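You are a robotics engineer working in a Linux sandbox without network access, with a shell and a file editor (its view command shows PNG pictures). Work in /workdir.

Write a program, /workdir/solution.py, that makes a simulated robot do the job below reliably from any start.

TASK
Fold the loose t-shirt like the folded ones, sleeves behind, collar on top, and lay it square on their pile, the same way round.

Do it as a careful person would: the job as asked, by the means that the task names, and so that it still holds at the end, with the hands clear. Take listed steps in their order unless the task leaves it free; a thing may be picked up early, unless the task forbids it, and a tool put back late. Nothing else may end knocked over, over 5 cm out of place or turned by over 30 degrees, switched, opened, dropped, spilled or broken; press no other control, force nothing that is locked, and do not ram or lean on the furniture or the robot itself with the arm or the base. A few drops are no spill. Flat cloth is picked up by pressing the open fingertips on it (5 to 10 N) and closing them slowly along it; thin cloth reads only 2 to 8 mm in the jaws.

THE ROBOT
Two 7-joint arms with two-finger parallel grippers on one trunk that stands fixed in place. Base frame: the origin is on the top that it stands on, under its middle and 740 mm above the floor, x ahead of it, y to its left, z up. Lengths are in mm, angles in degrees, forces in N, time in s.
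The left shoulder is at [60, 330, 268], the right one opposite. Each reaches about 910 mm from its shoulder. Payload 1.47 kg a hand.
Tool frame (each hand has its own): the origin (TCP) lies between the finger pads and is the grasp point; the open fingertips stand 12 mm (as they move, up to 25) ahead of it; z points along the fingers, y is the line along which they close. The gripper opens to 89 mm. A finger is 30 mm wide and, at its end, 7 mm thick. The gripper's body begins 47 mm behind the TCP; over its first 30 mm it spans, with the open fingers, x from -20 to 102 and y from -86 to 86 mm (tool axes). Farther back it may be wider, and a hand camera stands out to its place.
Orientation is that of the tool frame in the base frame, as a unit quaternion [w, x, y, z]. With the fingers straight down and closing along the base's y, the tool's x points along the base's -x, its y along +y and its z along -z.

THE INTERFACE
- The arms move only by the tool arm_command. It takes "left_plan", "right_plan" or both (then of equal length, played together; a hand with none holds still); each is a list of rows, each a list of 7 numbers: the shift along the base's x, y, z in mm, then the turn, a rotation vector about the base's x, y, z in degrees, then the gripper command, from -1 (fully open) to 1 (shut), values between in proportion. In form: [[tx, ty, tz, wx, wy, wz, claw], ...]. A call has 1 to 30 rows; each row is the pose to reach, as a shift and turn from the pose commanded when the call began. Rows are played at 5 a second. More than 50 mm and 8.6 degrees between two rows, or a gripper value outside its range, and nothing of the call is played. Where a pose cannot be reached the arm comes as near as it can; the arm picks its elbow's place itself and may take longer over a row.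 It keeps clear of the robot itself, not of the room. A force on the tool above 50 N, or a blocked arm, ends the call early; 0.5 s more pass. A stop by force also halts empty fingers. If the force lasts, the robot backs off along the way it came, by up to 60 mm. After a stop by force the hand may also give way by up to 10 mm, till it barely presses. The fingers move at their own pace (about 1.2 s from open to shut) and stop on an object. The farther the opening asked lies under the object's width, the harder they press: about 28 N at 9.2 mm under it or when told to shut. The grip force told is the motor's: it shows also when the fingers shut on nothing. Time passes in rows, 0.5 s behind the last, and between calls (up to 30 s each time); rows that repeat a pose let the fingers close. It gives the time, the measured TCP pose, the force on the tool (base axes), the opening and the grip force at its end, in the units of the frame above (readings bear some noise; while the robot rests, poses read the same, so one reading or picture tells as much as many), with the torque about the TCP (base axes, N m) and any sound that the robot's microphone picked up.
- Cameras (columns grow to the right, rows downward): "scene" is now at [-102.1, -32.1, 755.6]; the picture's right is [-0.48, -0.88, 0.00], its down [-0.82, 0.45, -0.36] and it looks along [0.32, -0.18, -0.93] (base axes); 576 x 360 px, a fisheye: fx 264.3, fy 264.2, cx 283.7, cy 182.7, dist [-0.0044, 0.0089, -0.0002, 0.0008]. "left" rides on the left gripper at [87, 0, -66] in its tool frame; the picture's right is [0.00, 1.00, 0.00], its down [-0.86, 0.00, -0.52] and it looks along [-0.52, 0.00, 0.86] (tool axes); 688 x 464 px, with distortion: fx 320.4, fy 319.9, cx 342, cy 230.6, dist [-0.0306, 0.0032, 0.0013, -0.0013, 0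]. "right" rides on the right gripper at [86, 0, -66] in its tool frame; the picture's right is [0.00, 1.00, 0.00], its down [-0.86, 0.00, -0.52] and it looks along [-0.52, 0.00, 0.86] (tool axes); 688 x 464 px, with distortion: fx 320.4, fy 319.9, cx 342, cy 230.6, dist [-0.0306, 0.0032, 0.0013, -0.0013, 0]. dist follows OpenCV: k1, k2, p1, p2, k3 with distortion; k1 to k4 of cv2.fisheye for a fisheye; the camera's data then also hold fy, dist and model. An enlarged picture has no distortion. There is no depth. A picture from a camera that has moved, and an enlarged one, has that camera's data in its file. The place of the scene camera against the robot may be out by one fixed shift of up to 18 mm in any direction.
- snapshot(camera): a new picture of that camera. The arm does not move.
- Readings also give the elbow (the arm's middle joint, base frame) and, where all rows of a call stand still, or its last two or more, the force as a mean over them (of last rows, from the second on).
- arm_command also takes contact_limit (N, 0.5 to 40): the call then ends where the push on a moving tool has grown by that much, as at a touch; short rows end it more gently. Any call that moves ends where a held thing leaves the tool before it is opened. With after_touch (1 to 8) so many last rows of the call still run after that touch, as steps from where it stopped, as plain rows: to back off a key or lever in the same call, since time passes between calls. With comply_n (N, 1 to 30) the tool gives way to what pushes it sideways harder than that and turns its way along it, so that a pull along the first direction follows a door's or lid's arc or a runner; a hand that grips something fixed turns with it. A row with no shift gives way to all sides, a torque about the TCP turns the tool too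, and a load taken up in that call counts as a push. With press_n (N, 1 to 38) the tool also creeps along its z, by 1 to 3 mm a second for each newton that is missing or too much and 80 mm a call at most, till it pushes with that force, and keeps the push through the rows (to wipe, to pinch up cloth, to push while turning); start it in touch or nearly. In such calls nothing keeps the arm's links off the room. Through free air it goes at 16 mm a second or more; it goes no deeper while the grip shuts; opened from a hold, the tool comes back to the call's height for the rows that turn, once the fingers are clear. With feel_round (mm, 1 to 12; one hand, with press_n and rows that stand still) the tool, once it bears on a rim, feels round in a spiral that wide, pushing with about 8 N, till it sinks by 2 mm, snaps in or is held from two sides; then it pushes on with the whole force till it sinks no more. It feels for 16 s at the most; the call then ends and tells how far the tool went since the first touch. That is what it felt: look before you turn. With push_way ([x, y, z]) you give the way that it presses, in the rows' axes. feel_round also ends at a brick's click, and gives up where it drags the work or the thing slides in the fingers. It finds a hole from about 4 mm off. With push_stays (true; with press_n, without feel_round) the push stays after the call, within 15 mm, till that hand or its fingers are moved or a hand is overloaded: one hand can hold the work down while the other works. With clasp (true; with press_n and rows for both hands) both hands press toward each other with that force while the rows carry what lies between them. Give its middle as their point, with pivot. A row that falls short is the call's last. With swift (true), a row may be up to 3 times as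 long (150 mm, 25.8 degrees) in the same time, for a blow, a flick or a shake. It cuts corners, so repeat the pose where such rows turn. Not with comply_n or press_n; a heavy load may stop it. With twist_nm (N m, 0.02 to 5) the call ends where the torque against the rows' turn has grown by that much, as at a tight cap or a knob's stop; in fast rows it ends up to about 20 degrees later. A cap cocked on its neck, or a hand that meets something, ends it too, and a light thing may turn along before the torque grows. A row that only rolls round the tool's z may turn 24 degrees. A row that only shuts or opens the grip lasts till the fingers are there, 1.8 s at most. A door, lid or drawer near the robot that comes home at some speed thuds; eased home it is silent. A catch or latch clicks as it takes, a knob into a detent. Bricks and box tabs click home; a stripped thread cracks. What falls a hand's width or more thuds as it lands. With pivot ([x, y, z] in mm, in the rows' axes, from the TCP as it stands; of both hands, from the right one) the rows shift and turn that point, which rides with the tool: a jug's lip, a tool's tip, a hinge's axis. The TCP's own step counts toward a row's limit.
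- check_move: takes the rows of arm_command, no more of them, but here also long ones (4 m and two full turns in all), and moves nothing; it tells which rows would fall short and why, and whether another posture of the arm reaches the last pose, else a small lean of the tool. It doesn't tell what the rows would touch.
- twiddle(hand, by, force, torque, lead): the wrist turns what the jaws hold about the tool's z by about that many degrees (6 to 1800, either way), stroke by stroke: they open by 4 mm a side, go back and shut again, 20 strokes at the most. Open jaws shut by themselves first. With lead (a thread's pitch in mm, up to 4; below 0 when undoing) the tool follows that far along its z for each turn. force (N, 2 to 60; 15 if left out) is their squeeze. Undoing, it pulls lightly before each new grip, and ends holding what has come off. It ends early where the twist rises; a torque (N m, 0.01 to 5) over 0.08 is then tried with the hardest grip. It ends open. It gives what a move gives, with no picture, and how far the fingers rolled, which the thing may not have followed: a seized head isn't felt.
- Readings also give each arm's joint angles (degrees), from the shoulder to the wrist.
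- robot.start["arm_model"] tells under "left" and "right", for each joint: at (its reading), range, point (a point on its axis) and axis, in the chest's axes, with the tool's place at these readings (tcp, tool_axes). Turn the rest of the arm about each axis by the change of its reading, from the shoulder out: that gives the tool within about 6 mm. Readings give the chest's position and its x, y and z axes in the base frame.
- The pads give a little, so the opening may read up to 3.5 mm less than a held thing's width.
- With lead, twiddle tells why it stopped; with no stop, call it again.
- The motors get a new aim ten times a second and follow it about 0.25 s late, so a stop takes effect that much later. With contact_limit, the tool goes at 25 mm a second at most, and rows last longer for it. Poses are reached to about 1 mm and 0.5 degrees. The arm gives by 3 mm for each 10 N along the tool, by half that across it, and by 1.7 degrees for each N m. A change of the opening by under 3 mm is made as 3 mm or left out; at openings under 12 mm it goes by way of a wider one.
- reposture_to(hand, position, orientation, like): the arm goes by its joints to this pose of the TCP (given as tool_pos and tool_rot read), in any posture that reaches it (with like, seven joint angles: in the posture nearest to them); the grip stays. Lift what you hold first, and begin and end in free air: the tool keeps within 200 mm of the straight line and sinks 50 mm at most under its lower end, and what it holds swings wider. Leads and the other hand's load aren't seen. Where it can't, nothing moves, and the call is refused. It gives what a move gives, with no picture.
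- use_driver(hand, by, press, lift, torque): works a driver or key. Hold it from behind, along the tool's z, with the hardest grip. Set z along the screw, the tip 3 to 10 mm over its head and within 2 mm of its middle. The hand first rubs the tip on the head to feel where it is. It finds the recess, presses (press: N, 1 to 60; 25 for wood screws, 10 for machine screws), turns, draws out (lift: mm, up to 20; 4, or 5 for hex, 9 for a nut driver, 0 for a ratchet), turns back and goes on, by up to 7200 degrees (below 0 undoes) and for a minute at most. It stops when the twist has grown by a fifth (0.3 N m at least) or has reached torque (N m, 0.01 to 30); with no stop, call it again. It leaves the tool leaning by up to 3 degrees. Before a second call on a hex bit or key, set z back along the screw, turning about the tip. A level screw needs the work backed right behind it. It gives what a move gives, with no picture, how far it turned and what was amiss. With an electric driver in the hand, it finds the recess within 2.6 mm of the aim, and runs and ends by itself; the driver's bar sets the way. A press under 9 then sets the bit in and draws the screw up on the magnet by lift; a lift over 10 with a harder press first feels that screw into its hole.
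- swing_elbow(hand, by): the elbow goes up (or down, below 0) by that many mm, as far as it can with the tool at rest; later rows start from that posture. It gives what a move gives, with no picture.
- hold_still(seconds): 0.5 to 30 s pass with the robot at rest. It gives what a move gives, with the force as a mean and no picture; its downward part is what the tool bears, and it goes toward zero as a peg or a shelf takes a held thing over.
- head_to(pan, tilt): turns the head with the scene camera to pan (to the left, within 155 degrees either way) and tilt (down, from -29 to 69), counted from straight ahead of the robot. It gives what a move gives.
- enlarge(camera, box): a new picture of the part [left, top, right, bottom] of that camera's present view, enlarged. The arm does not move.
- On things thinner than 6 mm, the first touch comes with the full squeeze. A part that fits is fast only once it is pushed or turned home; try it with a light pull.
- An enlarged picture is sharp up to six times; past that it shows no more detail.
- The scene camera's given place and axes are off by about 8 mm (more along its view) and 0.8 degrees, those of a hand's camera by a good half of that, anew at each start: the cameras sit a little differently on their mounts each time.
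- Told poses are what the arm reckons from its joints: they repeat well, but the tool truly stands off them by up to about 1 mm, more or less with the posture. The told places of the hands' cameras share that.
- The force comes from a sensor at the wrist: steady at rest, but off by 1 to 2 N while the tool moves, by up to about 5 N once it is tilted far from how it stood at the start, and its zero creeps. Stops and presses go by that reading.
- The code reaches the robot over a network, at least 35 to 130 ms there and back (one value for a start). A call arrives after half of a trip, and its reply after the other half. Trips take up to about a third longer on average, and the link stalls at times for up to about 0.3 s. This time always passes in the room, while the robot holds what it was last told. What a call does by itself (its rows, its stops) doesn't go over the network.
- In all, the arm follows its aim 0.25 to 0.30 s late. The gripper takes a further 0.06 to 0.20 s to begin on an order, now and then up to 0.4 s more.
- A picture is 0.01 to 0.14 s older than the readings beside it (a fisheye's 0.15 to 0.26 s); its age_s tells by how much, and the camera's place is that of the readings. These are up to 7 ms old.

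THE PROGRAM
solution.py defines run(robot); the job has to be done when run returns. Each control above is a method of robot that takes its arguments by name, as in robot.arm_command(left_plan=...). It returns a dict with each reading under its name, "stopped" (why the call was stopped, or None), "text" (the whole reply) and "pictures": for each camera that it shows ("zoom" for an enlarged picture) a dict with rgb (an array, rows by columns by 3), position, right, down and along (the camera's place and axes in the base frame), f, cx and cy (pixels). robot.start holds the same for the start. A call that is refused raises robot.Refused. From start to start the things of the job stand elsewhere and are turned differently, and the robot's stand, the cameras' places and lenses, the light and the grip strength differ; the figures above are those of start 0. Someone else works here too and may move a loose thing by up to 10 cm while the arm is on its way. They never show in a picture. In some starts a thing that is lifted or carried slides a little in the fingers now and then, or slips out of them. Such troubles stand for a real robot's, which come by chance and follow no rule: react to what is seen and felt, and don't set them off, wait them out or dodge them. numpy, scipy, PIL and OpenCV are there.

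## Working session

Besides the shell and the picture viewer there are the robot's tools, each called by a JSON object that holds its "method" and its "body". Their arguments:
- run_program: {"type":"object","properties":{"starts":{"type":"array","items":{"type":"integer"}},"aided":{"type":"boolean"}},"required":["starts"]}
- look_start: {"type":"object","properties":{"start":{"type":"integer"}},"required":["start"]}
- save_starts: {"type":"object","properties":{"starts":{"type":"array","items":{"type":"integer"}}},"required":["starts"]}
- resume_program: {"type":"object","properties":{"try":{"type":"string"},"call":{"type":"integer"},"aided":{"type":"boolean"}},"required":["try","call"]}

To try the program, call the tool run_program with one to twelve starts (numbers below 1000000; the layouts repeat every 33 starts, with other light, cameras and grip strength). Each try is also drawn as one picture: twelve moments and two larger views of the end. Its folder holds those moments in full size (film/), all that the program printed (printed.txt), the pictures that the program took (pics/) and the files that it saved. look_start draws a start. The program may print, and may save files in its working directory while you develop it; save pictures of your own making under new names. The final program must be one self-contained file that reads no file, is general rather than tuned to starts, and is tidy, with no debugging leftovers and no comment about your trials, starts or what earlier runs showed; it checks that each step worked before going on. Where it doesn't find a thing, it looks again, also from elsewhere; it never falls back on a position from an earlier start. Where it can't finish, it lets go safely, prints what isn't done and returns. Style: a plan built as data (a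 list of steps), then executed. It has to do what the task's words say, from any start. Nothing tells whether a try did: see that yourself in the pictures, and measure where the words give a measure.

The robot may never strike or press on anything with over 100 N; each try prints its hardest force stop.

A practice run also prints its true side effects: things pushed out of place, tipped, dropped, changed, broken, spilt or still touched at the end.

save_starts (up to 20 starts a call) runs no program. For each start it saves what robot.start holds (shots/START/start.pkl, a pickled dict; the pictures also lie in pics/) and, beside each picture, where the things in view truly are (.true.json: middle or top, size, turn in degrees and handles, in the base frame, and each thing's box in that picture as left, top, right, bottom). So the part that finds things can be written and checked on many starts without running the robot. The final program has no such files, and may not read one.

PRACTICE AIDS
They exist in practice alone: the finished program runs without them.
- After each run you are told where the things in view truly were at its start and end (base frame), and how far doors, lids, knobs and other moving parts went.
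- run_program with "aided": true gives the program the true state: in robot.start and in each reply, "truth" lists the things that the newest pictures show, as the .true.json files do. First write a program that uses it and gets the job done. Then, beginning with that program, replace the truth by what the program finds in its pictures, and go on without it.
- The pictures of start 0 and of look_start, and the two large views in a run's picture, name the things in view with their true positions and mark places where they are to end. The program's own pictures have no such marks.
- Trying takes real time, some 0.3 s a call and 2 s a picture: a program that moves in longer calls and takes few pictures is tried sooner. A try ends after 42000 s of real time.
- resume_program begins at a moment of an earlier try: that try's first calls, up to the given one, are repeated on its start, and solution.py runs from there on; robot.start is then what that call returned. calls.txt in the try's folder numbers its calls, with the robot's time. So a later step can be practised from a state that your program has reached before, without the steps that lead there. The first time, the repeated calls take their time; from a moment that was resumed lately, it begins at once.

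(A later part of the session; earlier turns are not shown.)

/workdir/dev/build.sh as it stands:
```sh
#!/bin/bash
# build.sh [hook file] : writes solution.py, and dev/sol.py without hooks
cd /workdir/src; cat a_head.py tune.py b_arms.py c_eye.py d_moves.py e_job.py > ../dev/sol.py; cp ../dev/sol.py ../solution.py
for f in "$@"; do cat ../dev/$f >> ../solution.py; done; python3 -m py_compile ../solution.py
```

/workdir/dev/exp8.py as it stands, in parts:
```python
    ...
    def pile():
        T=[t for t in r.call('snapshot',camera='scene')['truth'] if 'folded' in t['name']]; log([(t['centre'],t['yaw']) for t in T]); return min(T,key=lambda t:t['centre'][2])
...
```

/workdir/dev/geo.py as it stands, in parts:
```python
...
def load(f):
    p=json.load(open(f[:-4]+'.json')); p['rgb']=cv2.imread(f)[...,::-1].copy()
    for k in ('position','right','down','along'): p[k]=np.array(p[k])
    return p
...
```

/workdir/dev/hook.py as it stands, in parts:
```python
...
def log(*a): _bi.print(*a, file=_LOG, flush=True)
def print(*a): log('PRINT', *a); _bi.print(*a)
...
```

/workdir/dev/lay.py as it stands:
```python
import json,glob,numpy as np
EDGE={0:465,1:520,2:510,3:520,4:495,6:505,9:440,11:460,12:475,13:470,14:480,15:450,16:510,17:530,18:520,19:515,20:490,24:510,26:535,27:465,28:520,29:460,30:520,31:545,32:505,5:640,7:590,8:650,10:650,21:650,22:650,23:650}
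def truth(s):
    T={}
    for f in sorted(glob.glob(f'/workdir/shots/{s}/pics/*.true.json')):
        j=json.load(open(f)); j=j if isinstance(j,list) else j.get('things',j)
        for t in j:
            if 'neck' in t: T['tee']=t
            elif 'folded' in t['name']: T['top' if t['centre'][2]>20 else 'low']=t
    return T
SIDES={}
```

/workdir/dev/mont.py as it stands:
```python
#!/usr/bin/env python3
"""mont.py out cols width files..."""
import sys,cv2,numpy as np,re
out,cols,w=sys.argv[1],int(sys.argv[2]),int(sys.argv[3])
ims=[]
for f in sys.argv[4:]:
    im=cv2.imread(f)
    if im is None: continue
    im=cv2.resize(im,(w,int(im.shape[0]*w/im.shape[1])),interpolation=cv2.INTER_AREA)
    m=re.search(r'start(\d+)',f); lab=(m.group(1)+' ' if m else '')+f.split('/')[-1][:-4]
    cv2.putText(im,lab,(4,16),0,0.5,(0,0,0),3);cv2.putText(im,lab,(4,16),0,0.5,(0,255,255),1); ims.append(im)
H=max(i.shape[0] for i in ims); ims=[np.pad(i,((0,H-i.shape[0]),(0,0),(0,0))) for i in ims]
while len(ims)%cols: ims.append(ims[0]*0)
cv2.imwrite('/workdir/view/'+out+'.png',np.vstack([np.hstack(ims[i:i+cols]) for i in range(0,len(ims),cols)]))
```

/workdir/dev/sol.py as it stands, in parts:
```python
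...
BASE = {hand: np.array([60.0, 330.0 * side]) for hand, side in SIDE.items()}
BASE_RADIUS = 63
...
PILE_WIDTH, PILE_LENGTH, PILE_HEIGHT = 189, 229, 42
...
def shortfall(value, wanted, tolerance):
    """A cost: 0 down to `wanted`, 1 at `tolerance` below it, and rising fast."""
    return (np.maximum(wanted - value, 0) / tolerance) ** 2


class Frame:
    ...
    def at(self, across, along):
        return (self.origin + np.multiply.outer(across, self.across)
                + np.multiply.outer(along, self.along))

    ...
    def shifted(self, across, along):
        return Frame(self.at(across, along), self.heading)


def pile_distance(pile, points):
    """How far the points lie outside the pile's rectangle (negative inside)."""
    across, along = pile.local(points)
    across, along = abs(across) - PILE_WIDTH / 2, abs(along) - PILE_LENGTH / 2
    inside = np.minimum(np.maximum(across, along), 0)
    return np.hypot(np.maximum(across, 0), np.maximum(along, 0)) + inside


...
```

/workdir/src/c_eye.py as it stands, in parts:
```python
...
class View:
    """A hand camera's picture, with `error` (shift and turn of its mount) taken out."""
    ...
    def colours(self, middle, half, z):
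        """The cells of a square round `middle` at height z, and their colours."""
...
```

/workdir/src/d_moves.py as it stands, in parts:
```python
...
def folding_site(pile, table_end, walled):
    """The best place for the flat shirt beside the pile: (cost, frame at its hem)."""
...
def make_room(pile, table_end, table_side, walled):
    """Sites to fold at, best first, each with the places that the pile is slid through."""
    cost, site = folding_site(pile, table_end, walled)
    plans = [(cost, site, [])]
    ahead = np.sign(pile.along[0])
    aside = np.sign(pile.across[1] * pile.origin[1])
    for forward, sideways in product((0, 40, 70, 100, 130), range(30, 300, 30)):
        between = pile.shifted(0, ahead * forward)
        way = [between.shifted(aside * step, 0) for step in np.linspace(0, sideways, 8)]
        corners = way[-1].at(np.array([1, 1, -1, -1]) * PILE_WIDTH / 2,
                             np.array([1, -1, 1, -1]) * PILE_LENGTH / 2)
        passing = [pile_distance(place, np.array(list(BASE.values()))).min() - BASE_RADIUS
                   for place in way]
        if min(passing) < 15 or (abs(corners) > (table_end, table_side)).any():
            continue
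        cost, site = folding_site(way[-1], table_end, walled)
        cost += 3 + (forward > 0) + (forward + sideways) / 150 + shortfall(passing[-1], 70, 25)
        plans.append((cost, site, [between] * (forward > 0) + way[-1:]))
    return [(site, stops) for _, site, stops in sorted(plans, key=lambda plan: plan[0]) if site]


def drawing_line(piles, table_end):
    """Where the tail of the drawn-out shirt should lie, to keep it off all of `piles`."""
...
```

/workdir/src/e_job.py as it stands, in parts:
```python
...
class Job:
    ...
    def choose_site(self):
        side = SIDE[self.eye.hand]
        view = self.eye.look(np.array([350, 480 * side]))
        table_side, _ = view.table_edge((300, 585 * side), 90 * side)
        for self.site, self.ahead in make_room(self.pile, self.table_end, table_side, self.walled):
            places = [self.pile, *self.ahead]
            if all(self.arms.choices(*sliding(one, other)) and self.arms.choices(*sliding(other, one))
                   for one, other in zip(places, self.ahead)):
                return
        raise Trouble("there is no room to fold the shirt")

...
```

```bash
cd /workdir/runs && for s in 2 6 8 10 11 14 18 21 23 27 28 29; do echo $s $(grep -E "EDGE|REFUSED|STOP|PRINT" 015_start$s/log.txt | sed 's/np.float64//; s/np\.//' | cut -c1-60) $(grep TIPS 015_start$s/log.txt | cut -d' ' -f3) $(grep STATE 015_start$s/log.txt | tail -1 | sed "s/.*'ahead'//; s/'behind.*'site'//; s/'body.*//"); done; python3 ../dev/mont.py a 12 150 015_start*/m02*.png 015_start*/m03*.png
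```

```text
2 EDGE 0 ((508.0), False_) EDGE 0 ((506.0), False_) EDGE 90 ((524.0), False_) [F(143.7,-61.7,153.9), : [F(351.4,169.1,-168.3), F(314.9,345.3,-168.3)], : F(86.0,0.0,0.0),
6 EDGE 0 ((504.0), False_) EDGE 0 ((504.0), False_) EDGE 90 ((418.00000000000006), False_) [F(253.2,-55.7,112.0), : [F(319.6,119.7,-179.0), F(316.3,299.7,-179.0)], : F(84.0,-15.0,-5.0),
8 EDGE 0 ((654.0), True_) EDGE 0 ((642.0), True_) EDGE -90 ((468.0), False_) [F(279.1,-10.7,-52.6), : [F(289.9,-158.5,3.4), F(300.6,-338.2,3.4)], : F(70.0,0.0,0.0),
10 EDGE 0 ((616.0), True_) EDGE 0 ((614.0), True_) EDGE -90 ((570.0), False_) [F(315.0,-12.0,-42.2), : [F(345.7,-362.1,24.2)], : F(70.0,0.0,0.0),
11 EDGE 0 ((460.0), False_) EDGE 0 ((454.0), False_) EDGE 90 ((520.0), False_) [F(55.9,-42.2,143.8), : [], : F(55.0,-45.0,-5.0),
14 EDGE 0 ((498.0), False_) EDGE 0 ((504.0), False_) EDGE 90 ((522.0), False_) [F(275.7,20.8,113.7), : [F(298.0,140.6,176.7), F(310.2,350.2,176.7)], : F(84.0,0.0,0.0),
18 EDGE 0 ((506.0), False_) EDGE 0 ((500.0), False_) EDGE 90 ((614.0), False_) [F(149.7,142.5,121.6), : [F(338.6,391.8,152.4)], : F(80.0,0.0,0.0),
21 EDGE 0 ((614.0), True_) EDGE 0 ((618.0), True_) EDGE -90 ((470.0), False_) [F(281.2,44.6,-32.1), : [F(326.9,-329.0,27.6)], : F(90.0,15.0,5.0),
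23 EDGE 0 ((614.0), True_) EDGE 0 ((612.0), True_) EDGE -90 ((472.0), False_) [F(244.5,-19.5,-58.4), : [F(314.7,-113.4,16.3), F(382.1,-343.7,16.3)], : F(70.0,15.0,0.0),
27 EDGE 0 ((450.0), False_) EDGE 0 ((454.0), False_) EDGE 90 ((470.00000000000006), False_) [F(141.7,-117.7,139.4), : [F(331.6,234.0,-159.4), F(300.0,318.2,-159.4)], : F(55.0,0.0,-5.0),
28 EDGE 0 ((508.0), False_) EDGE 0 ((504.0), False_) EDGE 90 ((420.00000000000006), False_) [F(228.2,-88.3,138.9), : [F(293.6,299.3,165.3)], : F(84.0,-30.0,-5.0),
29 EDGE 0 ((452.0), False_) EDGE 0 ((454.0), False_) EDGE 90 ((470.00000000000006), False_) [F(175.9,16.0,125.7), : [F(343.8,187.5,-171.3), F(321.0,335.8,-171.3)], : F(55.0,0.0,0.0),
```

View /workdir/view/a.png

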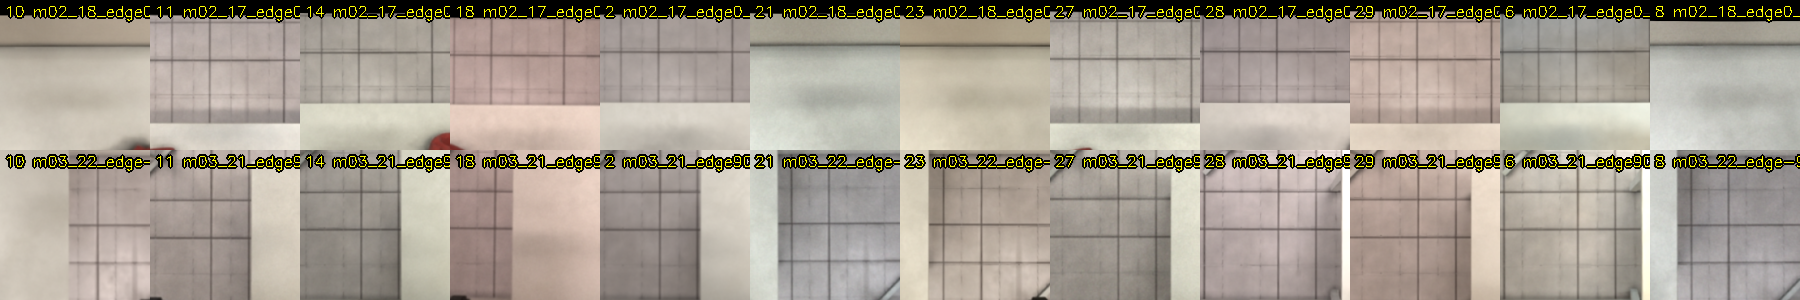

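```bash
cd /workdir && python3 - <<'EOF'
s=open('src/d_moves.py').read()
a=s.index('    cost, site = folding_site(pile, table_end, walled)'); b=s.index('    return [(site, stops)')
s=s[:a]+'''    ahead = np.sign(pile.along[0])
    aside = np.sign(pile.across[1] * pile.origin[1])
    plans = []
    for forward, sideways in [(0, 0), *product((0, 40, 70, 100, 130), range(30, 300, 20))]:
        between = pile.shifted(0, ahead * forward)
        way = [between.shifted(aside * step, 0) for step in np.linspace(0, sideways, 8)]
        corners = way[-1].at(np.array([1, 1, -1, -1]) * PILE_WIDTH / 2,
                             np.array([1, -1, 1, -1]) * PILE_LENGTH / 2)
        passing = [pile_distance(place, np.array(list(BASE.values()))).min() - BASE_RADIUS
                   for place in way]
        if sideways and (min(passing) < min(15, passing[0] - 2)
                         or (abs(corners) > (table_end, table_side)).any()):
            continue
        stops = [between] * (forward > 0) + way[-1:] * (sideways > 0)
        cost, site = folding_site(way[-1], table_end, walled)
        plans.append((cost + 1.5 * len(stops) + (forward + sideways) / 150
                      + shortfall(passing[-1], 70, 35), site, stops))
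'''+s[b:]
open('src/d_moves.py','w').write(s)
EOF
sed -i 's/(300, 585 \* side)/(300, 565 * side)/' src/e_job.py
cat >> dev/lay.py <<'EOF'
for k,v in EDGE.items():
    if v<560: EDGE[k]=454 if v<478 else 504
EDGE.update({8:642,10:615,21:616,23:613,5:642,7:592}); SIDES={2:524,6:418,8:468,10:570,11:520,14:522,18:614,21:470,23:472,27:470,28:420,29:470}
EOF
bash dev/build.sh hook.py
```

```text
(no output)
```

{"method": "run_program", "body": {"starts": [19,1,11,0,9,30,28,3,5,22,7,21], "aided": true}}

```text
start 19: the program ran to its end; ended at 250 s after 113 calls; force stops 0; side effects: none; picture: runs/016_start19/film.png
truly, at the start (base frame, mm): embroidered red t-shirt middle [249.0, 126.0, 26.0], its own corners (two of the hem, then the upper outer ends) [[236.0, 139.0, 1.0], [243.0, 73.0, 1.0], [248.0, 31.0, 5.0], [219.0, 220.0, 1.0]], the middle of its top edge [202.0, 21.0, 1.0], 24% lying open; folded red t-shirt middle [252.0, 482.0, 31.0], turned 85.0 degrees; folded red t-shirt middle [254.0, 484.0, 10.0], turned 82.0 degrees
truly, at the end (base frame, mm): embroidered red t-shirt middle [255.0, 487.0, 60.0], its own corners (two of the hem, then the upper outer ends) [[174.0, 466.0, 43.0], [232.0, 500.0, 57.0], [218.0, 537.0, 49.0], [181.0, 405.0, 44.0]], the middle of its top edge [151.0, 505.0, 43.0], 27% lying open; folded red t-shirt middle [252.0, 482.0, 31.0], turned 85.0 degrees; folded red t-shirt middle [254.0, 484.0, 10.0], turned 82.0 degrees
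The shirt is folded and lies on the pile.

start 1: the program ran to its end; ended at 153 s after 104 calls; force stops 0; side effects: none; picture: runs/016_start1/film.png
truly, at the start (base frame, mm): embroidered red t-shirt middle [230.0, 82.0, 26.0], its own corners (two of the hem, then the upper outer ends) [[214.0, 92.0, 1.0], [236.0, 29.0, 1.0], [251.0, -10.0, 5.0], [179.0, 167.0, 1.0]], the middle of its top edge [209.0, -31.0, 1.0], 23% lying open; folded red t-shirt middle [321.0, 390.0, 31.0], turned 80.0 degrees; folded red t-shirt middle [323.0, 390.0, 10.0], turned 77.0 degrees
truly, at the end (base frame, mm): embroidered red t-shirt middle [230.0, 82.0, 26.0], its own corners (two of the hem, then the upper outer ends) [[214.0, 92.0, 1.0], [236.0, 29.0, 1.0], [251.0, -10.0, 5.0], [179.0, 167.0, 1.0]], the middle of its top edge [209.0, -31.0, 1.0], 23% lying open; folded red t-shirt middle [321.0, 390.0, 31.0], turned 80.0 degrees; folded red t-shirt middle [323.0, 390.0, 10.0], turned 77.0 degrees
Setback while trying to draw the heap out: the shirt has been moved.
Setback while trying to draw the heap out: the shirt has been moved.
Setback while trying to draw the heap out: the shirt has been moved.
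Setback while trying to draw the heap out: the shirt has been moved.
Setback while trying to draw the heap out: the shirt has been moved.
Setback while trying to draw the heap out: the shirt has been moved.
Setback while trying to draw the heap out: the shirt has been moved.
Setback while trying to draw the heap out: the shirt has been moved.
Setback while trying to draw the heap out: the shirt has been moved.
Setback while trying to draw the heap out: the shirt has been moved.
Setback while trying to draw the heap out: the shirt has been moved.
Setback while trying to draw the heap out: the shirt has been moved.
Not done: draw the heap out; make room to fold; spread the shirt out face down; fold the left side in; fold the right side in; fold the shoulders to the hem; lay the shirt on the pile; put the pile back; take the hands away.

start 11: the program ran to its end; ended at 129 s after 72 calls; force stops 0; side effects: none; picture: runs/016_start11/film.png
truly, at the start (base frame, mm): embroidered red t-shirt middle [168.0, -120.0, 26.0], its own corners (two of the hem, then the upper outer ends) [[149.0, -116.0, 1.0], [191.0, -168.0, 1.0], [217.0, -201.0, 5.0], [92.0, -56.0, 1.0]], the middle of its top edge [184.0, -234.0, 1.0], 24% lying open; folded red t-shirt middle [271.0, 268.0, 31.0], turned 103.0 degrees
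truly, at the end (base frame, mm): embroidered red t-shirt middle [350.0, -95.0, 10.0], its own corners (two of the hem, then the upper outer ends) [[182.0, -233.0, 2.0], [173.0, 49.0, 12.0], [433.0, 146.0, 10.0], [413.0, -251.0, 22.0]], the middle of its top edge [438.0, -67.0, 16.0], 63% lying open
Setback while trying to spread the shirt out face down: the arms have no safe way to make the move.
Setback while trying to spread the shirt out face down: the arms have no safe way to make the move.
Setback while trying to spread the shirt out face down: the arms have no safe way to make the move.
Setback while trying to spread the shirt out face down: the arms have no safe way to make the move.
Setback while trying to spread the shirt out face down: the arms have no safe way to make the move.
Setback while trying to spread the shirt out face down: the arms have no safe way to make the move.
Setback while trying to spread the shirt out face down: the arms have no safe way to make the move.
Setback while trying to spread the shirt out face down: the arms have no safe way to make the move.
Setback while trying to spread the shirt out face down: the arms have no safe way to make the move.
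Setback while trying to spread the shirt out face down: the arms have no safe way to make the move.
Setback while trying to spread the shirt out face down: the arms have no safe way to make the move.
Setback while trying to spread the shirt out face down: the arms have no safe way to make the move.
Not done: spread the shirt out face down; fold the left side in; fold the right side in; fold the shoulders to the hem; lay the shirt on the pile; put the pile back; take the hands away.

start 0: the program ran to its end; ended at 295 s after 178 calls; force stops 0; side effects: none; picture: runs/016_start0/film.png
truly, at the start (base frame, mm): embroidered red t-shirt middle [293.0, -61.0, 26.0], its own corners (two of the hem, then the upper outer ends) [[275.0, -58.0, 1.0], [318.0, -109.0, 1.0], [345.0, -141.0, 5.0], [216.0, 0.0, 1.0]], the middle of its top edge [313.0, -175.0, 1.0], 24% lying open; folded red t-shirt middle [274.0, 341.0, 31.0], turned 103.0 degrees; folded red t-shirt middle [275.0, 331.0, 10.0], turned 100.0 degrees
truly, at the end (base frame, mm): embroidered red t-shirt middle [282.0, -10.0, 6.0], its own corners (two of the hem, then the upper outer ends) [[56.0, -125.0, 2.0], [67.0, 37.0, 19.0], [420.0, 31.0, 21.0], [393.0, -197.0, 14.0]], the middle of its top edge [470.0, 23.0, -11.0], 70% lying open
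Setback while trying to fold the right side in: the shirt has been moved.
Setback while trying to fold the right side in: the shirt has been moved.
Setback while trying to fold the right side in: the shirt has been moved.
Setback while trying to fold the right side in: the shirt has been moved.
Setback while trying to fold the right side in: the shirt has been moved.
Setback while trying to fold the right side in: the shirt has been moved.
Setback while trying to fold the right side in: the shirt has been moved.
Setback while trying to fold the right side in: the shirt has been moved.
Setback while trying to fold the right side in: the shirt has been moved.
Setback while trying to fold the right side in: the shirt has been moved.
Setback while trying to fold the right side in: the shirt has been moved.
Setback while trying to fold the right side in: the shirt has been moved.
Not done: fold the right side in; fold the shoulders to the hem; lay the shirt on the pile; put the pile back; take the hands away.

start 9: the program ran to its end; ended at 167 s after 102 calls; force stops 0; side effects: none; picture: runs/016_start9/film.png
truly, at the start (base frame, mm): embroidered red t-shirt middle [182.0, 151.0, 26.0], its own corners (two of the hem, then the upper outer ends) [[163.0, 155.0, 1.0], [204.0, 102.0, 1.0], [230.0, 69.0, 5.0], [107.0, 216.0, 1.0]], the middle of its top edge [196.0, 37.0, 1.0], 24% lying open; folded red t-shirt middle [166.0, 545.0, 31.0], turned 67.0 degrees; folded red t-shirt middle [168.0, 537.0, 10.0], turned 65.0 degrees
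truly, at the end (base frame, mm): embroidered red t-shirt middle [182.0, 151.0, 26.0], its own corners (two of the hem, then the upper outer ends) [[163.0, 155.0, 1.0], [204.0, 102.0, 1.0], [230.0, 69.0, 5.0], [107.0, 216.0, 1.0]], the middle of its top edge [196.0, 37.0, 1.0], 24% lying open; folded red t-shirt middle [166.0, 545.0, 31.0], turned 67.0 degrees; folded red t-shirt middle [168.0, 537.0, 10.0], turned 65.0 degrees
Setback while trying to draw the heap out: the shirt has been moved.
Setback while trying to draw the heap out: the shirt has been moved.
Setback while trying to draw the heap out: the shirt has been moved.
Setback while trying to draw the heap out: the shirt has been moved.
Setback while trying to draw the heap out: the shirt has been moved.
Setback while trying to draw the heap out: the shirt has been moved.
Setback while trying to draw the heap out: the shirt has been moved.
Setback while trying to draw the heap out: the shirt has been moved.
Setback while trying to draw the heap out: the shirt has been moved.
Setback while trying to draw the heap out: the shirt has been moved.
Setback while trying to draw the heap out: the shirt has been moved.
Setback while trying to draw the heap out: the shirt has been moved.
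Not done: draw the heap out; make room to fold; spread the shirt out face down; fold the left side in; fold the right side in; fold the shoulders to the hem; lay the shirt on the pile; put the pile back; take the hands away.

start 30: the program ran to its end; ended at 261 s after 119 calls; force stops 0; side effects: none; picture: runs/016_start30/film.png
truly, at the start (base frame, mm): embroidered red t-shirt middle [338.0, 103.0, 26.0], its own corners (two of the hem, then the upper outer ends) [[320.0, 106.0, 1.0], [362.0, 55.0, 1.0], [390.0, 23.0, 5.0], [262.0, 165.0, 1.0]], the middle of its top edge [357.0, -11.0, 1.0], 24% lying open; folded red t-shirt middle [281.0, 512.0, 31.0], turned 124.0 degrees; folded red t-shirt middle [286.0, 514.0, 10.0], turned 121.0 degrees
truly, at the end (base frame, mm): embroidered red t-shirt middle [282.0, 510.0, 58.0], its own corners (two of the hem, then the upper outer ends) [[241.0, 458.0, 43.0], [255.0, 498.0, 57.0], [229.0, 510.0, 50.0], [245.0, 376.0, 9.0]], the middle of its top edge [173.0, 470.0, 42.0], 30% lying open; folded red t-shirt middle [281.0, 512.0, 31.0], turned 124.0 degrees; folded red t-shirt middle [286.0, 514.0, 10.0], turned 121.0 degrees
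The shirt is folded and lies on the pile.

start 28: the program ran to its end; ended at 301 s after 136 calls; force stops 0; side effects: none; picture: runs/016_start28/film.png
truly, at the start (base frame, mm): embroidered red t-shirt middle [331.0, -175.0, 26.0], its own corners (two of the hem, then the upper outer ends) [[313.0, -170.0, 1.0], [350.0, -225.0, 1.0], [374.0, -260.0, 5.0], [261.0, -105.0, 1.0]], the middle of its top edge [338.0, -290.0, 1.0], 24% lying open; folded red t-shirt middle [233.0, 68.0, 31.0], turned 75.0 degrees; folded red t-shirt middle [235.0, 65.0, 10.0], turned 72.0 degrees
truly, at the end (base frame, mm): embroidered red t-shirt middle [240.0, 83.0, 61.0], its own corners (two of the hem, then the upper outer ends) [[165.0, 75.0, 43.0], [214.0, 92.0, 53.0], [206.0, 126.0, 43.0], [131.0, 17.0, 39.0]], the middle of its top edge [139.0, 127.0, 43.0], 27% lying open
The shirt is folded and lies on the pile.

start 3: the program ran to its end; ended at 288 s after 129 calls; force stops 0; side effects: none; picture: runs/016_start3/film.png
truly, at the start (base frame, mm): embroidered red t-shirt middle [315.0, -132.0, 26.0], its own corners (two of the hem, then the upper outer ends) [[296.0, -128.0, 1.0], [337.0, -180.0, 1.0], [364.0, -213.0, 5.0], [240.0, -68.0, 1.0]], the middle of its top edge [330.0, -246.0, 1.0], 24% lying open; folded red t-shirt middle [198.0, 157.0, 31.0], turned 99.0 degrees; folded red t-shirt middle [198.0, 148.0, 10.0], turned 96.0 degrees
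truly, at the end (base frame, mm): embroidered red t-shirt middle [205.0, 163.0, 57.0], its own corners (two of the hem, then the upper outer ends) [[182.0, 125.0, 43.0], [192.0, 182.0, 52.0], [156.0, 182.0, 43.0], [110.0, 58.0, 4.0]], the middle of its top edge [88.0, 148.0, 35.0], 30% lying open; folded red t-shirt middle [206.0, 167.0, 31.0], turned 104.0 degrees; folded red t-shirt middle [200.0, 161.0, 10.0], turned 104.0 degrees
The shirt is folded and lies on the pile.

start 5: the program ran to its end; ended at 286 s after 125 calls; force stops 0; side effects: tee is still touched; picture: runs/016_start5/film.png
truly, at the start (base frame, mm): embroidered red t-shirt middle [197.0, 46.0, 26.0], its own corners (two of the hem, then the upper outer ends) [[215.0, 42.0, 1.0], [173.0, 94.0, 1.0], [146.0, 126.0, 5.0], [273.0, -17.0, 1.0]], the middle of its top edge [179.0, 160.0, 1.0], 24% lying open; folded red t-shirt middle [275.0, -282.0, 31.0], turned -93.0 degrees; folded red t-shirt middle [273.0, -282.0, 10.0], turned -96.0 degrees
truly, at the end (base frame, mm): embroidered red t-shirt middle [265.0, -284.0, 56.0], its own corners (two of the hem, then the upper outer ends) [[308.0, -275.0, 43.0], [284.0, -299.0, 55.0], [308.0, -272.0, 51.0], [380.0, -207.0, 11.0]], the middle of its top edge [384.0, -293.0, 42.0], 29% lying open; folded red t-shirt middle [272.0, -290.0, 31.0], turned -90.0 degrees; folded red t-shirt middle [270.0, -290.0, 10.0], turned -91.0 degrees
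The shirt is folded and lies on the pile.

start 22: the program ran to its end; ended at 256 s after 117 calls; force stops 0; side effects: none; picture: runs/016_start22/film.png
truly, at the start (base frame, mm): embroidered red t-shirt middle [229.0, -42.0, 26.0], its own corners (two of the hem, then the upper outer ends) [[246.0, -51.0, 1.0], [220.0, 11.0, 1.0], [203.0, 49.0, 5.0], [285.0, -124.0, 1.0]], the middle of its top edge [244.0, 72.0, 1.0], 24% lying open; folded red t-shirt middle [273.0, -402.0, 31.0], turned -103.0 degrees; folded red t-shirt middle [271.0, -400.0, 10.0], turned -106.0 degrees
truly, at the end (base frame, mm): embroidered red t-shirt middle [265.0, -390.0, 57.0], its own corners (two of the hem, then the upper outer ends) [[328.0, -405.0, 47.0], [303.0, -416.0, 51.0], [292.0, -423.0, 58.0], [346.0, -350.0, 43.0]], the middle of its top edge [373.0, -436.0, 60.0], 29% lying open; folded red t-shirt middle [273.0, -402.0, 31.0], turned -103.0 degrees; folded red t-shirt middle [271.0, -400.0, 10.0], turned -106.0 degrees
The shirt is folded and lies on the pile.

start 7: the program ran to its end; ended at 238 s after 115 calls; force stops 0; side effects: none; picture: runs/016_start7/film.png
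truly, at the start (base frame, mm): embroidered red t-shirt middle [167.0, -159.0, 26.0], its own corners (two of the hem, then the upper outer ends) [[183.0, -170.0, 1.0], [164.0, -106.0, 1.0], [151.0, -66.0, 5.0], [213.0, -247.0, 1.0]], the middle of its top edge [195.0, -48.0, 1.0], 24% lying open; folded red t-shirt middle [106.0, -542.0, 31.0], turned -91.0 degrees; folded red t-shirt middle [104.0, -540.0, 10.0], turned -94.0 degrees
truly, at the end (base frame, mm): embroidered red t-shirt middle [280.0, 6.0, 8.0], its own corners (two of the hem, then the upper outer ends) [[61.0, -51.0, 23.0], [63.0, 25.0, 15.0], [365.0, 41.0, 30.0], [398.0, -56.0, 14.0]], the middle of its top edge [476.0, 24.0, 2.0], 52% lying open
Setback while trying to fold the shoulders to the hem: the arms have no safe way to make the move.
Setback while trying to fold the shoulders to the hem: the arms have no safe way to make the move.
Setback while trying to fold the shoulders to the hem: the arms have no safe way to make the move.
Setback while trying to fold the shoulders to the hem: the arms have no safe way to make the move.
Setback while trying to fold the shoulders to the hem: the arms have no safe way to make the move.
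Setback while trying to fold the shoulders to the hem: the arms have no safe way to make the move.
Setback while trying to fold the shoulders to the hem: the arms have no safe way to make the move.
Setback while trying to fold the shoulders to the hem: the arms have no safe way to make the move.
Setback while trying to fold the shoulders to the hem: the arms have no safe way to make the move.
Setback while trying to fold the shoulders to the hem: the arms have no safe way to make the move.
Setback while trying to fold the shoulders to the hem: the arms have no safe way to make the move.
Setback while trying to fold the shoulders to the hem: the arms have no safe way to make the move.
Not done: fold the shoulders to the hem; lay the shirt on the pile; put the pile back; take the hands away.

start 21: the program ran to its end; ended at 430 s after 251 calls; force stops 0; side effects: tee pile was pushed out of place; picture: runs/016_start21/film.png
truly, at the start (base frame, mm): embroidered red t-shirt middle [169.0, 118.0, 26.0], its own corners (two of the hem, then the upper outer ends) [[188.0, 115.0, 1.0], [143.0, 164.0, 1.0], [114.0, 195.0, 5.0], [249.0, 59.0, 1.0]], the middle of its top edge [146.0, 230.0, 1.0], 24% lying open; folded red t-shirt middle [217.0, -117.0, 31.0], turned -63.0 degrees; folded red t-shirt middle [214.0, -118.0, 10.0], turned -66.0 degrees
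truly, at the end (base frame, mm): embroidered red t-shirt middle [445.0, -322.0, 61.0], its own corners (two of the hem, then the upper outer ends) [[465.0, -279.0, 51.0], [477.0, -307.0, 54.0], [507.0, -293.0, 43.0], [449.0, -273.0, 48.0]], the middle of its top edge [569.0, -269.0, 40.0], 28% lying open
Setback while trying to lay the shirt on the pile: a hand fell short of its aim.
Setback while trying to lay the shirt on the pile: the loose shirt is not to be seen.
Setback while trying to lay the shirt on the pile: the loose shirt is not to be seen.
Setback while trying to lay the shirt on the pile: the loose shirt is not to be seen.
Setback while trying to lay the shirt on the pile: the loose shirt is not to be seen.
Setback while trying to lay the shirt on the pile: the loose shirt is not to be seen.
Setback while trying to lay the shirt on the pile: the loose shirt is not to be seen.
Setback while trying to lay the shirt on the pile: the loose shirt is not to be seen.
Setback while trying to lay the shirt on the pile: the loose shirt is not to be seen.
Setback while trying to lay the shirt on the pile: the loose shirt is not to be seen.
Setback while trying to lay the shirt on the pile: the loose shirt is not to be seen.
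Setback while trying to lay the shirt on the pile: the loose shirt is not to be seen.
Not done: lay the shirt on the pile; put the pile back; take the hands away.
```

```bash
cd /workdir/runs; for s in 19 30 28 3 5 22 21 7 0 11; do echo $s $(grep -E "^END" 016_start$s/log.txt | cut -c1-22) $(ls 016_start$s/m*.png | sed 's/.*\///; s/.png//' | head -12); done; cat > ../dev/maps.py <<'EOF'
#!/usr/bin/env python3
"""maps.py run width maxcols starts[:first]... : a row of shape maps for each start"""
import sys,cv2,glob,numpy as np
run,w,n=sys.argv[1],int(sys.argv[2]),int(sys.argv[3]); rows=[]
for s in sys.argv[4:]:
    s,_,a=s.partition(':'); a=int(a or 1)
    fs=sorted(glob.glob(f'/workdir/runs/{run}_start{s}/m*.png')); fs=fs[a-1:a-1+n] if a>0 else fs[a:][:n]; ims=[]
    for f in fs:
        im=cv2.resize(cv2.imread(f)[20:-20,10:-10],(w,w*29//31),interpolation=cv2.INTER_AREA); lab=s+' '+f.split('/')[-1][1:-4]
        cv2.putText(im,lab,(2,12),0,.4,(0,0,0),3); cv2.putText(im,lab,(2,12),0,.4,(0,255,255),1); ims.append(im)
    rows.append(np.hstack(ims+[np.zeros((w*29//31,w,3),np.uint8)]*(n-len(ims))))
cv2.imwrite('/workdir/view/a.png',np.vstack(rows))
EOF
python3 ../dev/maps.py 016 220 9 19 30 28 3 5 22 21 7
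```

```text
19 END t249.8 real1368 {' m01_23_draw_out m02_35_draw_out m03_48_spread m04_61_spread m05_73_fold_side m06_85_fold_side m07_97_fold_half
30 END t261.1 real1310 {' m01_29_draw_out m02_40_draw_out m03_53_spread m04_66_spread m05_78_fold_side m06_91_fold_side m07_103_fold_half
28 END t301.2 real1353 {' m01_23_draw_out m02_35_draw_out m03_49_spread m04_64_spread m05_80_spread m06_92_fold_side m07_104_fold_side m08_116_fold_half
3 END t288.1 real1384 {' m01_23_draw_out m02_35_draw_out m03_45_spread m04_60_spread m05_73_spread m06_85_fold_side m07_97_fold_side m08_109_fold_half
5 END t285.6 real1361 {' m01_26_draw_out m02_38_draw_out m03_44_spread m04_57_spread m05_70_spread m06_82_fold_side m07_95_fold_side m08_107_fold_half
22 END t255.6 real1272 {' m01_26_draw_out m02_39_draw_out m03_52_spread m04_65_spread m05_77_fold_side m06_89_fold_side m07_101_fold_half
21 END t430.3 real1456 {' m01_24_draw_out m02_36_draw_out m03_50_spread m04_52_spread m05_66_spread m06_79_spread m07_91_fold_side m08_104_fold_side m09_116_fold_half
7 END t238.4 real935 {'t m01_27_draw_out m02_40_draw_out m03_54_spread m04_67_spread m05_79_fold_side m06_92_fold_side m07_94_fold_half m08_96_fold_half m09_98_fold_half m10_100_fold_half m11_102_fold_half m12_104_fold_half
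0 END t295.2 real864 {'t m01_23_draw_out m02_34_draw_out m03_48_spread m04_61_spread m05_74_fold_side m06_83_fold_side m07_92_fold_side m08_101_fold_side m09_110_fold_side m10_119_fold_side m11_128_fold_side m12_137_fold_side
11 END t129.2 real499 {'t m01_23_draw_out m02_35_draw_out m03_49_spread m04_51_spread m05_53_spread m06_55_spread m07_57_spread m08_59_spread m09_61_spread m10_63_spread m11_65_spread m12_67_spread
```

View /workdir/view/a.png

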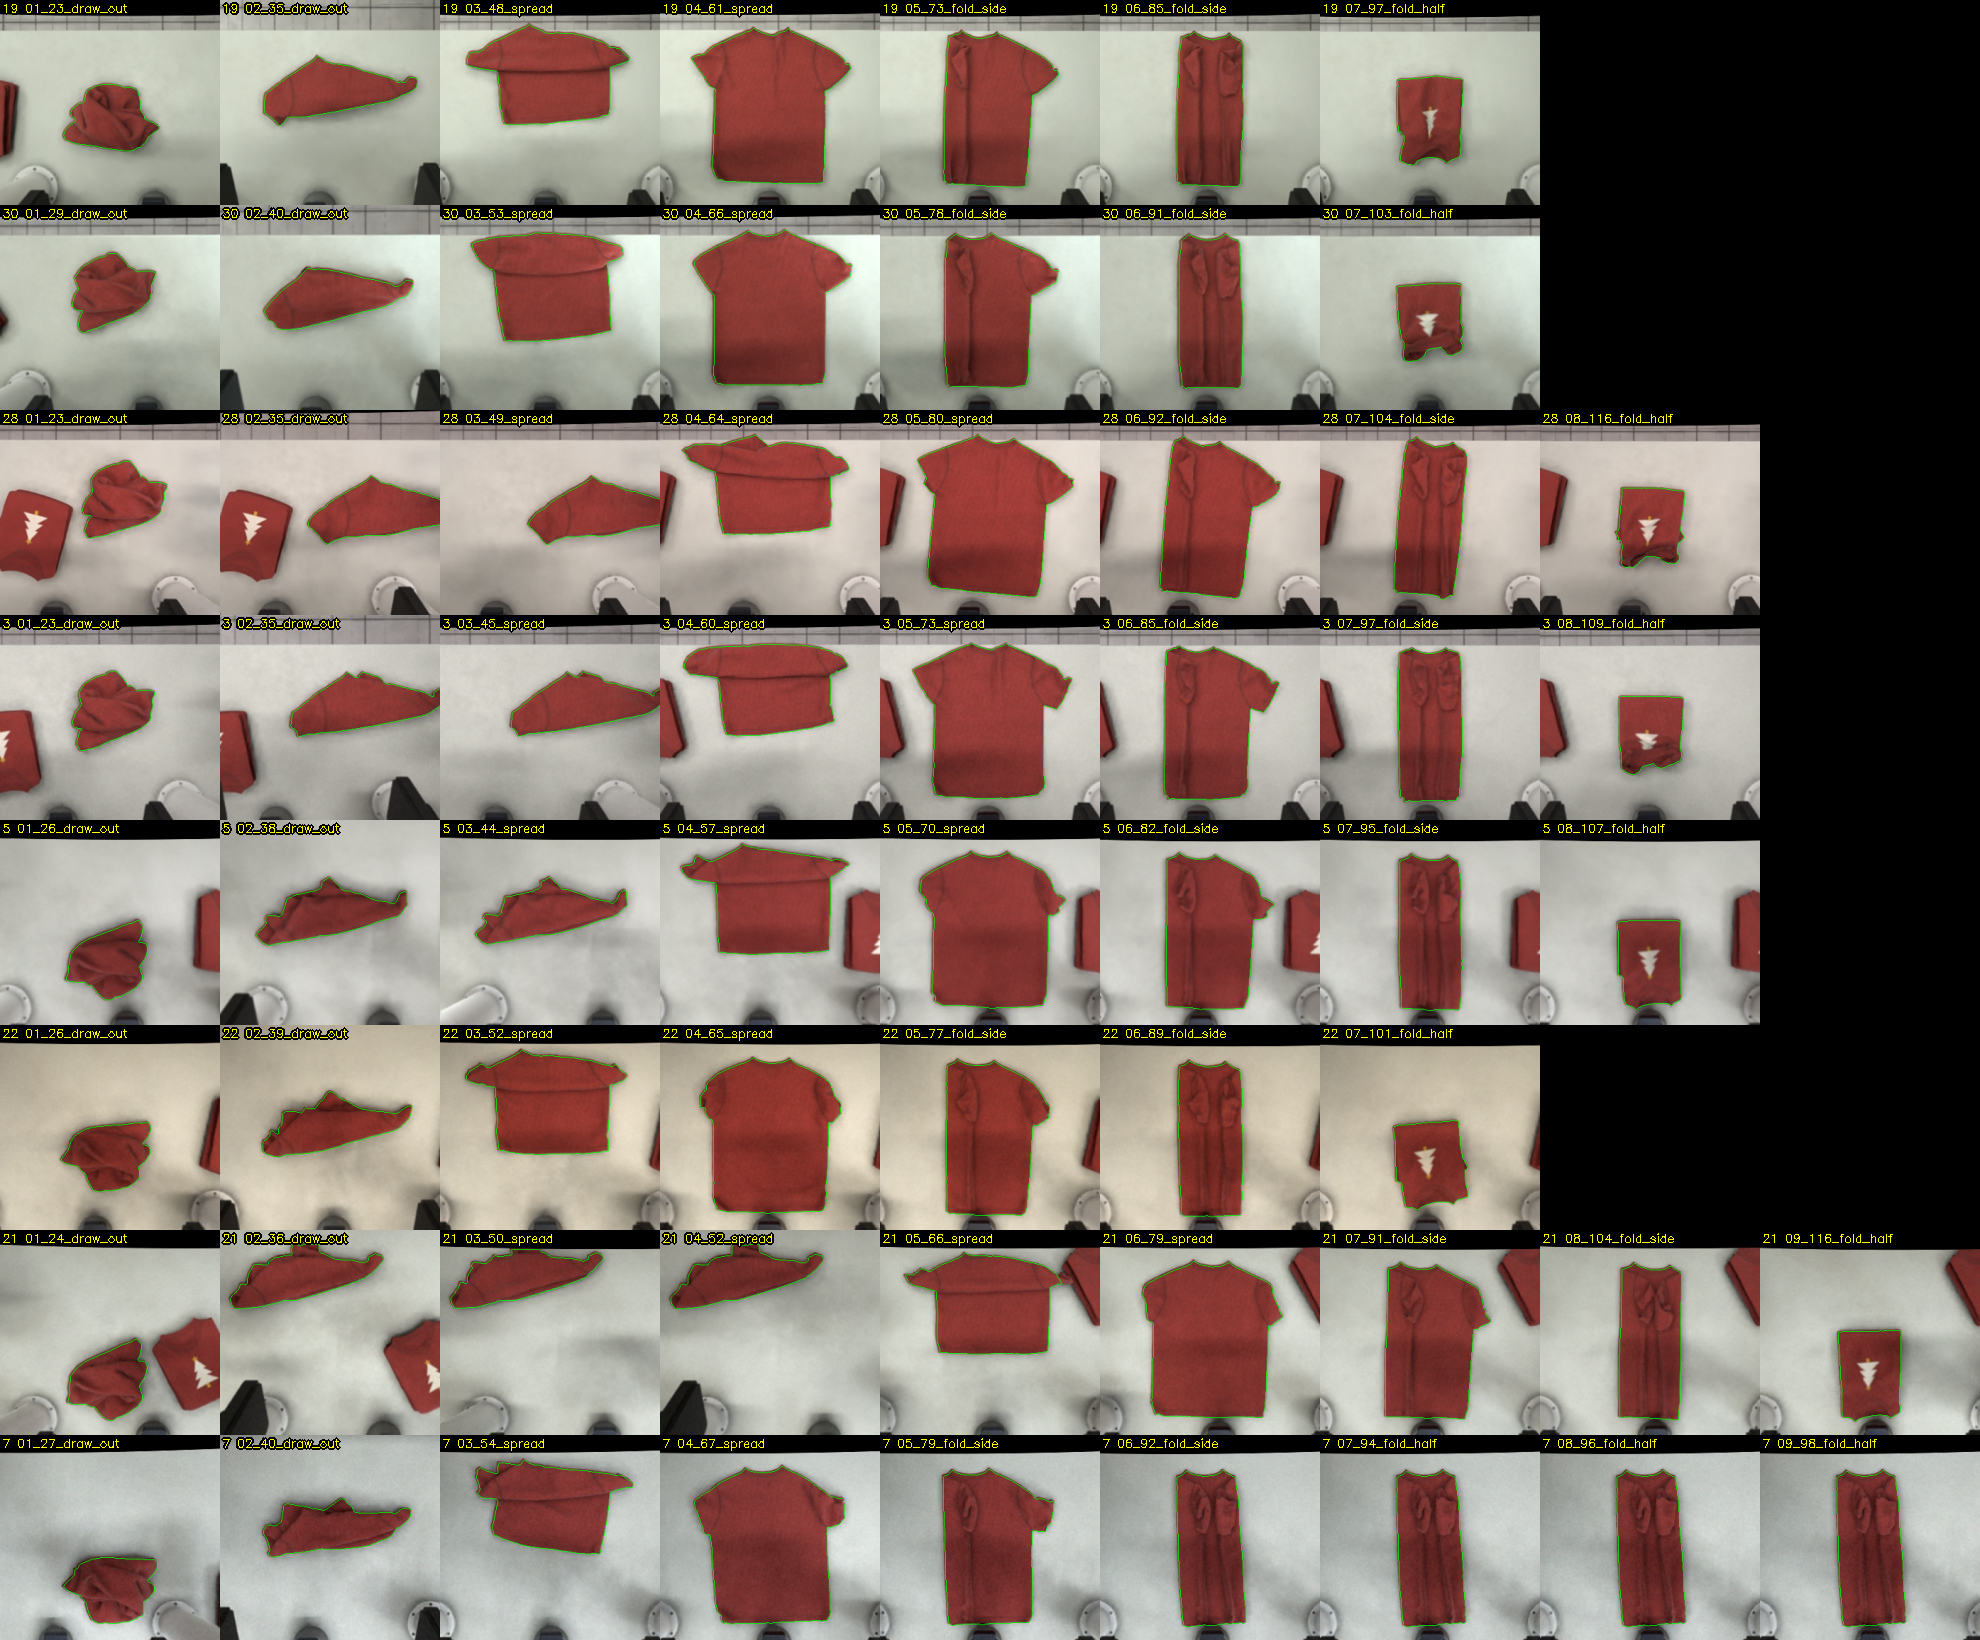

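```bash
cd /workdir/dev && cat > zoom.py <<'EOF'
"""zoom.py run cell items... : item = start:map (negative from the end) or start:p (last picture of the pile), '/' starts a row"""
import sys; from rl import *; import sol
run=sys.argv[1]; cell=float(sys.argv[2]); rows=[[]]
for it in sys.argv[3:]:
    if it=='/': rows.append([]); continue
    s,m=it.split(':'); r=run
    if '_' in s: r,s=s.split('_')
    d=f'/workdir/runs/{r}_start{s}'; half=160
    try:
        if m[0]=='p':
            st=[eval(l[7:],dict(np=np,F=F,array=np.array)) for l in open(d+'/log.txt') if l.startswith(' STATE')][-1]
            V=View(load(sorted(glob.glob(d+'/pics/*t.png'))[-int(m[1:] or 1)]),np.array(st['error'])); z=65; mid=V.position[:2]
        else:
            fs=sorted(glob.glob(d+'/m*.pkl')); S,t=pk(fs[int(m)-(int(m)>0)]); V=S.view; z=15; mid=S.middle
            if np.ptp(S.points[:,0])>330: mid=mid+(90,0)
        sol.CELL=cell; c,col=V.colours(mid,half,z); sol.CELL=2
        red=np.median(col[...,0][col[...,0]>1.6*col[...,1]]); im=np.clip(col[::-1,::-1,::-1]*185/red,0,255).astype(np.uint8).copy()
    except Exception as e: print(it,repr(e)); n=len(np.arange(-half,half,cell)); im=np.zeros((n,n,3),np.uint8)
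    cv2.putText(im,it,(2,12),0,.4,(0,0,0),3); cv2.putText(im,it,(2,12),0,.4,(0,255,255),1); rows[-1].append(im)
n=max(map(len,rows)); cv2.imwrite('/workdir/view/a.png',np.vstack([np.hstack(r+[r[0]*0]*(n-len(r))) for r in rows]))
EOF
python3 zoom.py 016 1.15 {19,30,28,3,5,22,21}:-2 / {19,30,28,3,5,22,21}:-1 / {19,30,28,3,5,22}:p; for s in 19 30 28 3 5 22 21; do grep -A12 "STEP fold the shoulders" ../runs/016_start$s/log.txt | grep -E "plan.*fold_half|arm_" | sed 's/ q\[[^]]*\]//g' | sed -n '1p;4,5p' | cut -c1-160; done
```

```text
 plan _run_code fold_half cost 6.1 l:pc1.9,swnan,k[460, 56, 131, 74, -3, -12] r:pc1.9,swnan,k[457, -75, 131, -91, 0, 5]
  #91 arm_ r9 t186.4 l[461,62,28] F[-0.4,-0.3,2.7] g44.8 
  #92 arm_ r75 t192.1 l[462,61,29] F[-1.3,0.0,6.0] g5.9 r[457,-77,30] F[-0.4,-0.4,5.9] g6.5 
 plan _run_code fold_half cost 6.0 l:pc1.9,swnan,k[466, 66, 131, 92, 0, -5] r:pc1.9,swnan,k[470, -66, 131, -73, -3, 12]
  #97 arm_ r11 t198.8 l[467,68,28] F[-0.9,0.4,5.1] g45.5 
  #98 arm_ r74 t204.4 l[468,67,29] F[-1.3,-0.6,7.2] g4.8 r[472,-70,31] F[0.0,0.5,4.5] g3.9 
 plan _run_code fold_half cost 6.6 l:pc1.9,swnan,k[472, -1, 131, 86, 0, -5] r:pc1.9,swnan,k[461, -133, 131, -79, -2, 12]
  #110 arm_ r12 t224.2 r[462,-138,30] F[-0.1,-0.5,5.1] g45.5 
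  #111 arm_ r40 t226.8 l[473,-1,29] F[0.1,-0.7,5.4] g4.4 r[463,-138,30] F[-0.3,0.1,7.6] g3.9 
 plan _run_code fold_half cost 6.6 l:pc1.9,swnan,k[455, 59, 131, 90, 0, -5] r:pc1.9,swnan,k[455, -73, 131, -75, -3, 12]
  #103 arm_ r10 t215.9 r[458,-78,30] F[-0.2,0.9,4.0] g45.1 
  #104 arm_ r78 t221.5 l[456,60,30] F[-1.8,-0.3,7.3] g6.3 r[458,-78,31] F[1.0,0.6,5.3] g3.7 
 plan _run_code fold_half cost 3.7 l:pc0.6,swnan,k[450, 61, 131, 90, 0, -12] r:pc1.6,swnan,k[451, -71, 131, -90, 0, 5]
  #101 arm_ r10 t213.8 r[452,-73,28] F[-0.4,-0.9,4.1] g44.9 
  #102 arm_ r39 t216.2 l[450,66,31] F[-0.9,-1.2,4.9] g6.0 r[452,-72,30] F[-0.3,-0.1,5.9] g5.3 
 plan _run_code fold_half cost 3.7 l:pc0.6,swnan,k[446, 61, 131, 91, 0, -12] r:pc1.6,swnan,k[448, -71, 131, -89, 0, 5]
  #95 arm_ r9 t183.5 r[449,-73,28] F[-0.2,-1.0,4.4] g45.4 
  #96 arm_ r81 t189.1 l[447,66,31] F[-1.4,-0.7,7.3] g4.8 r[449,-72,30] F[-0.9,-0.2,6.5] g3.5 
 plan _run_code fold_half cost 3.6 l:pc1.6,swnan,k[455, 73, 131, 89, 0, -5] r:pc0.6,swnan,k[451, -59, 131, -91, 0, 12]
  #110 arm_ r10 t240.0 r[452,-64,29] F[-0.2,0.7,4.0] g45.3 
  #111 arm_ r80 t245.7 l[455,74,30] F[-0.7,-0.6,5.7] g6.5 r[452,-64,30] F[-0.4,0.2,6.4] g5.9 
```

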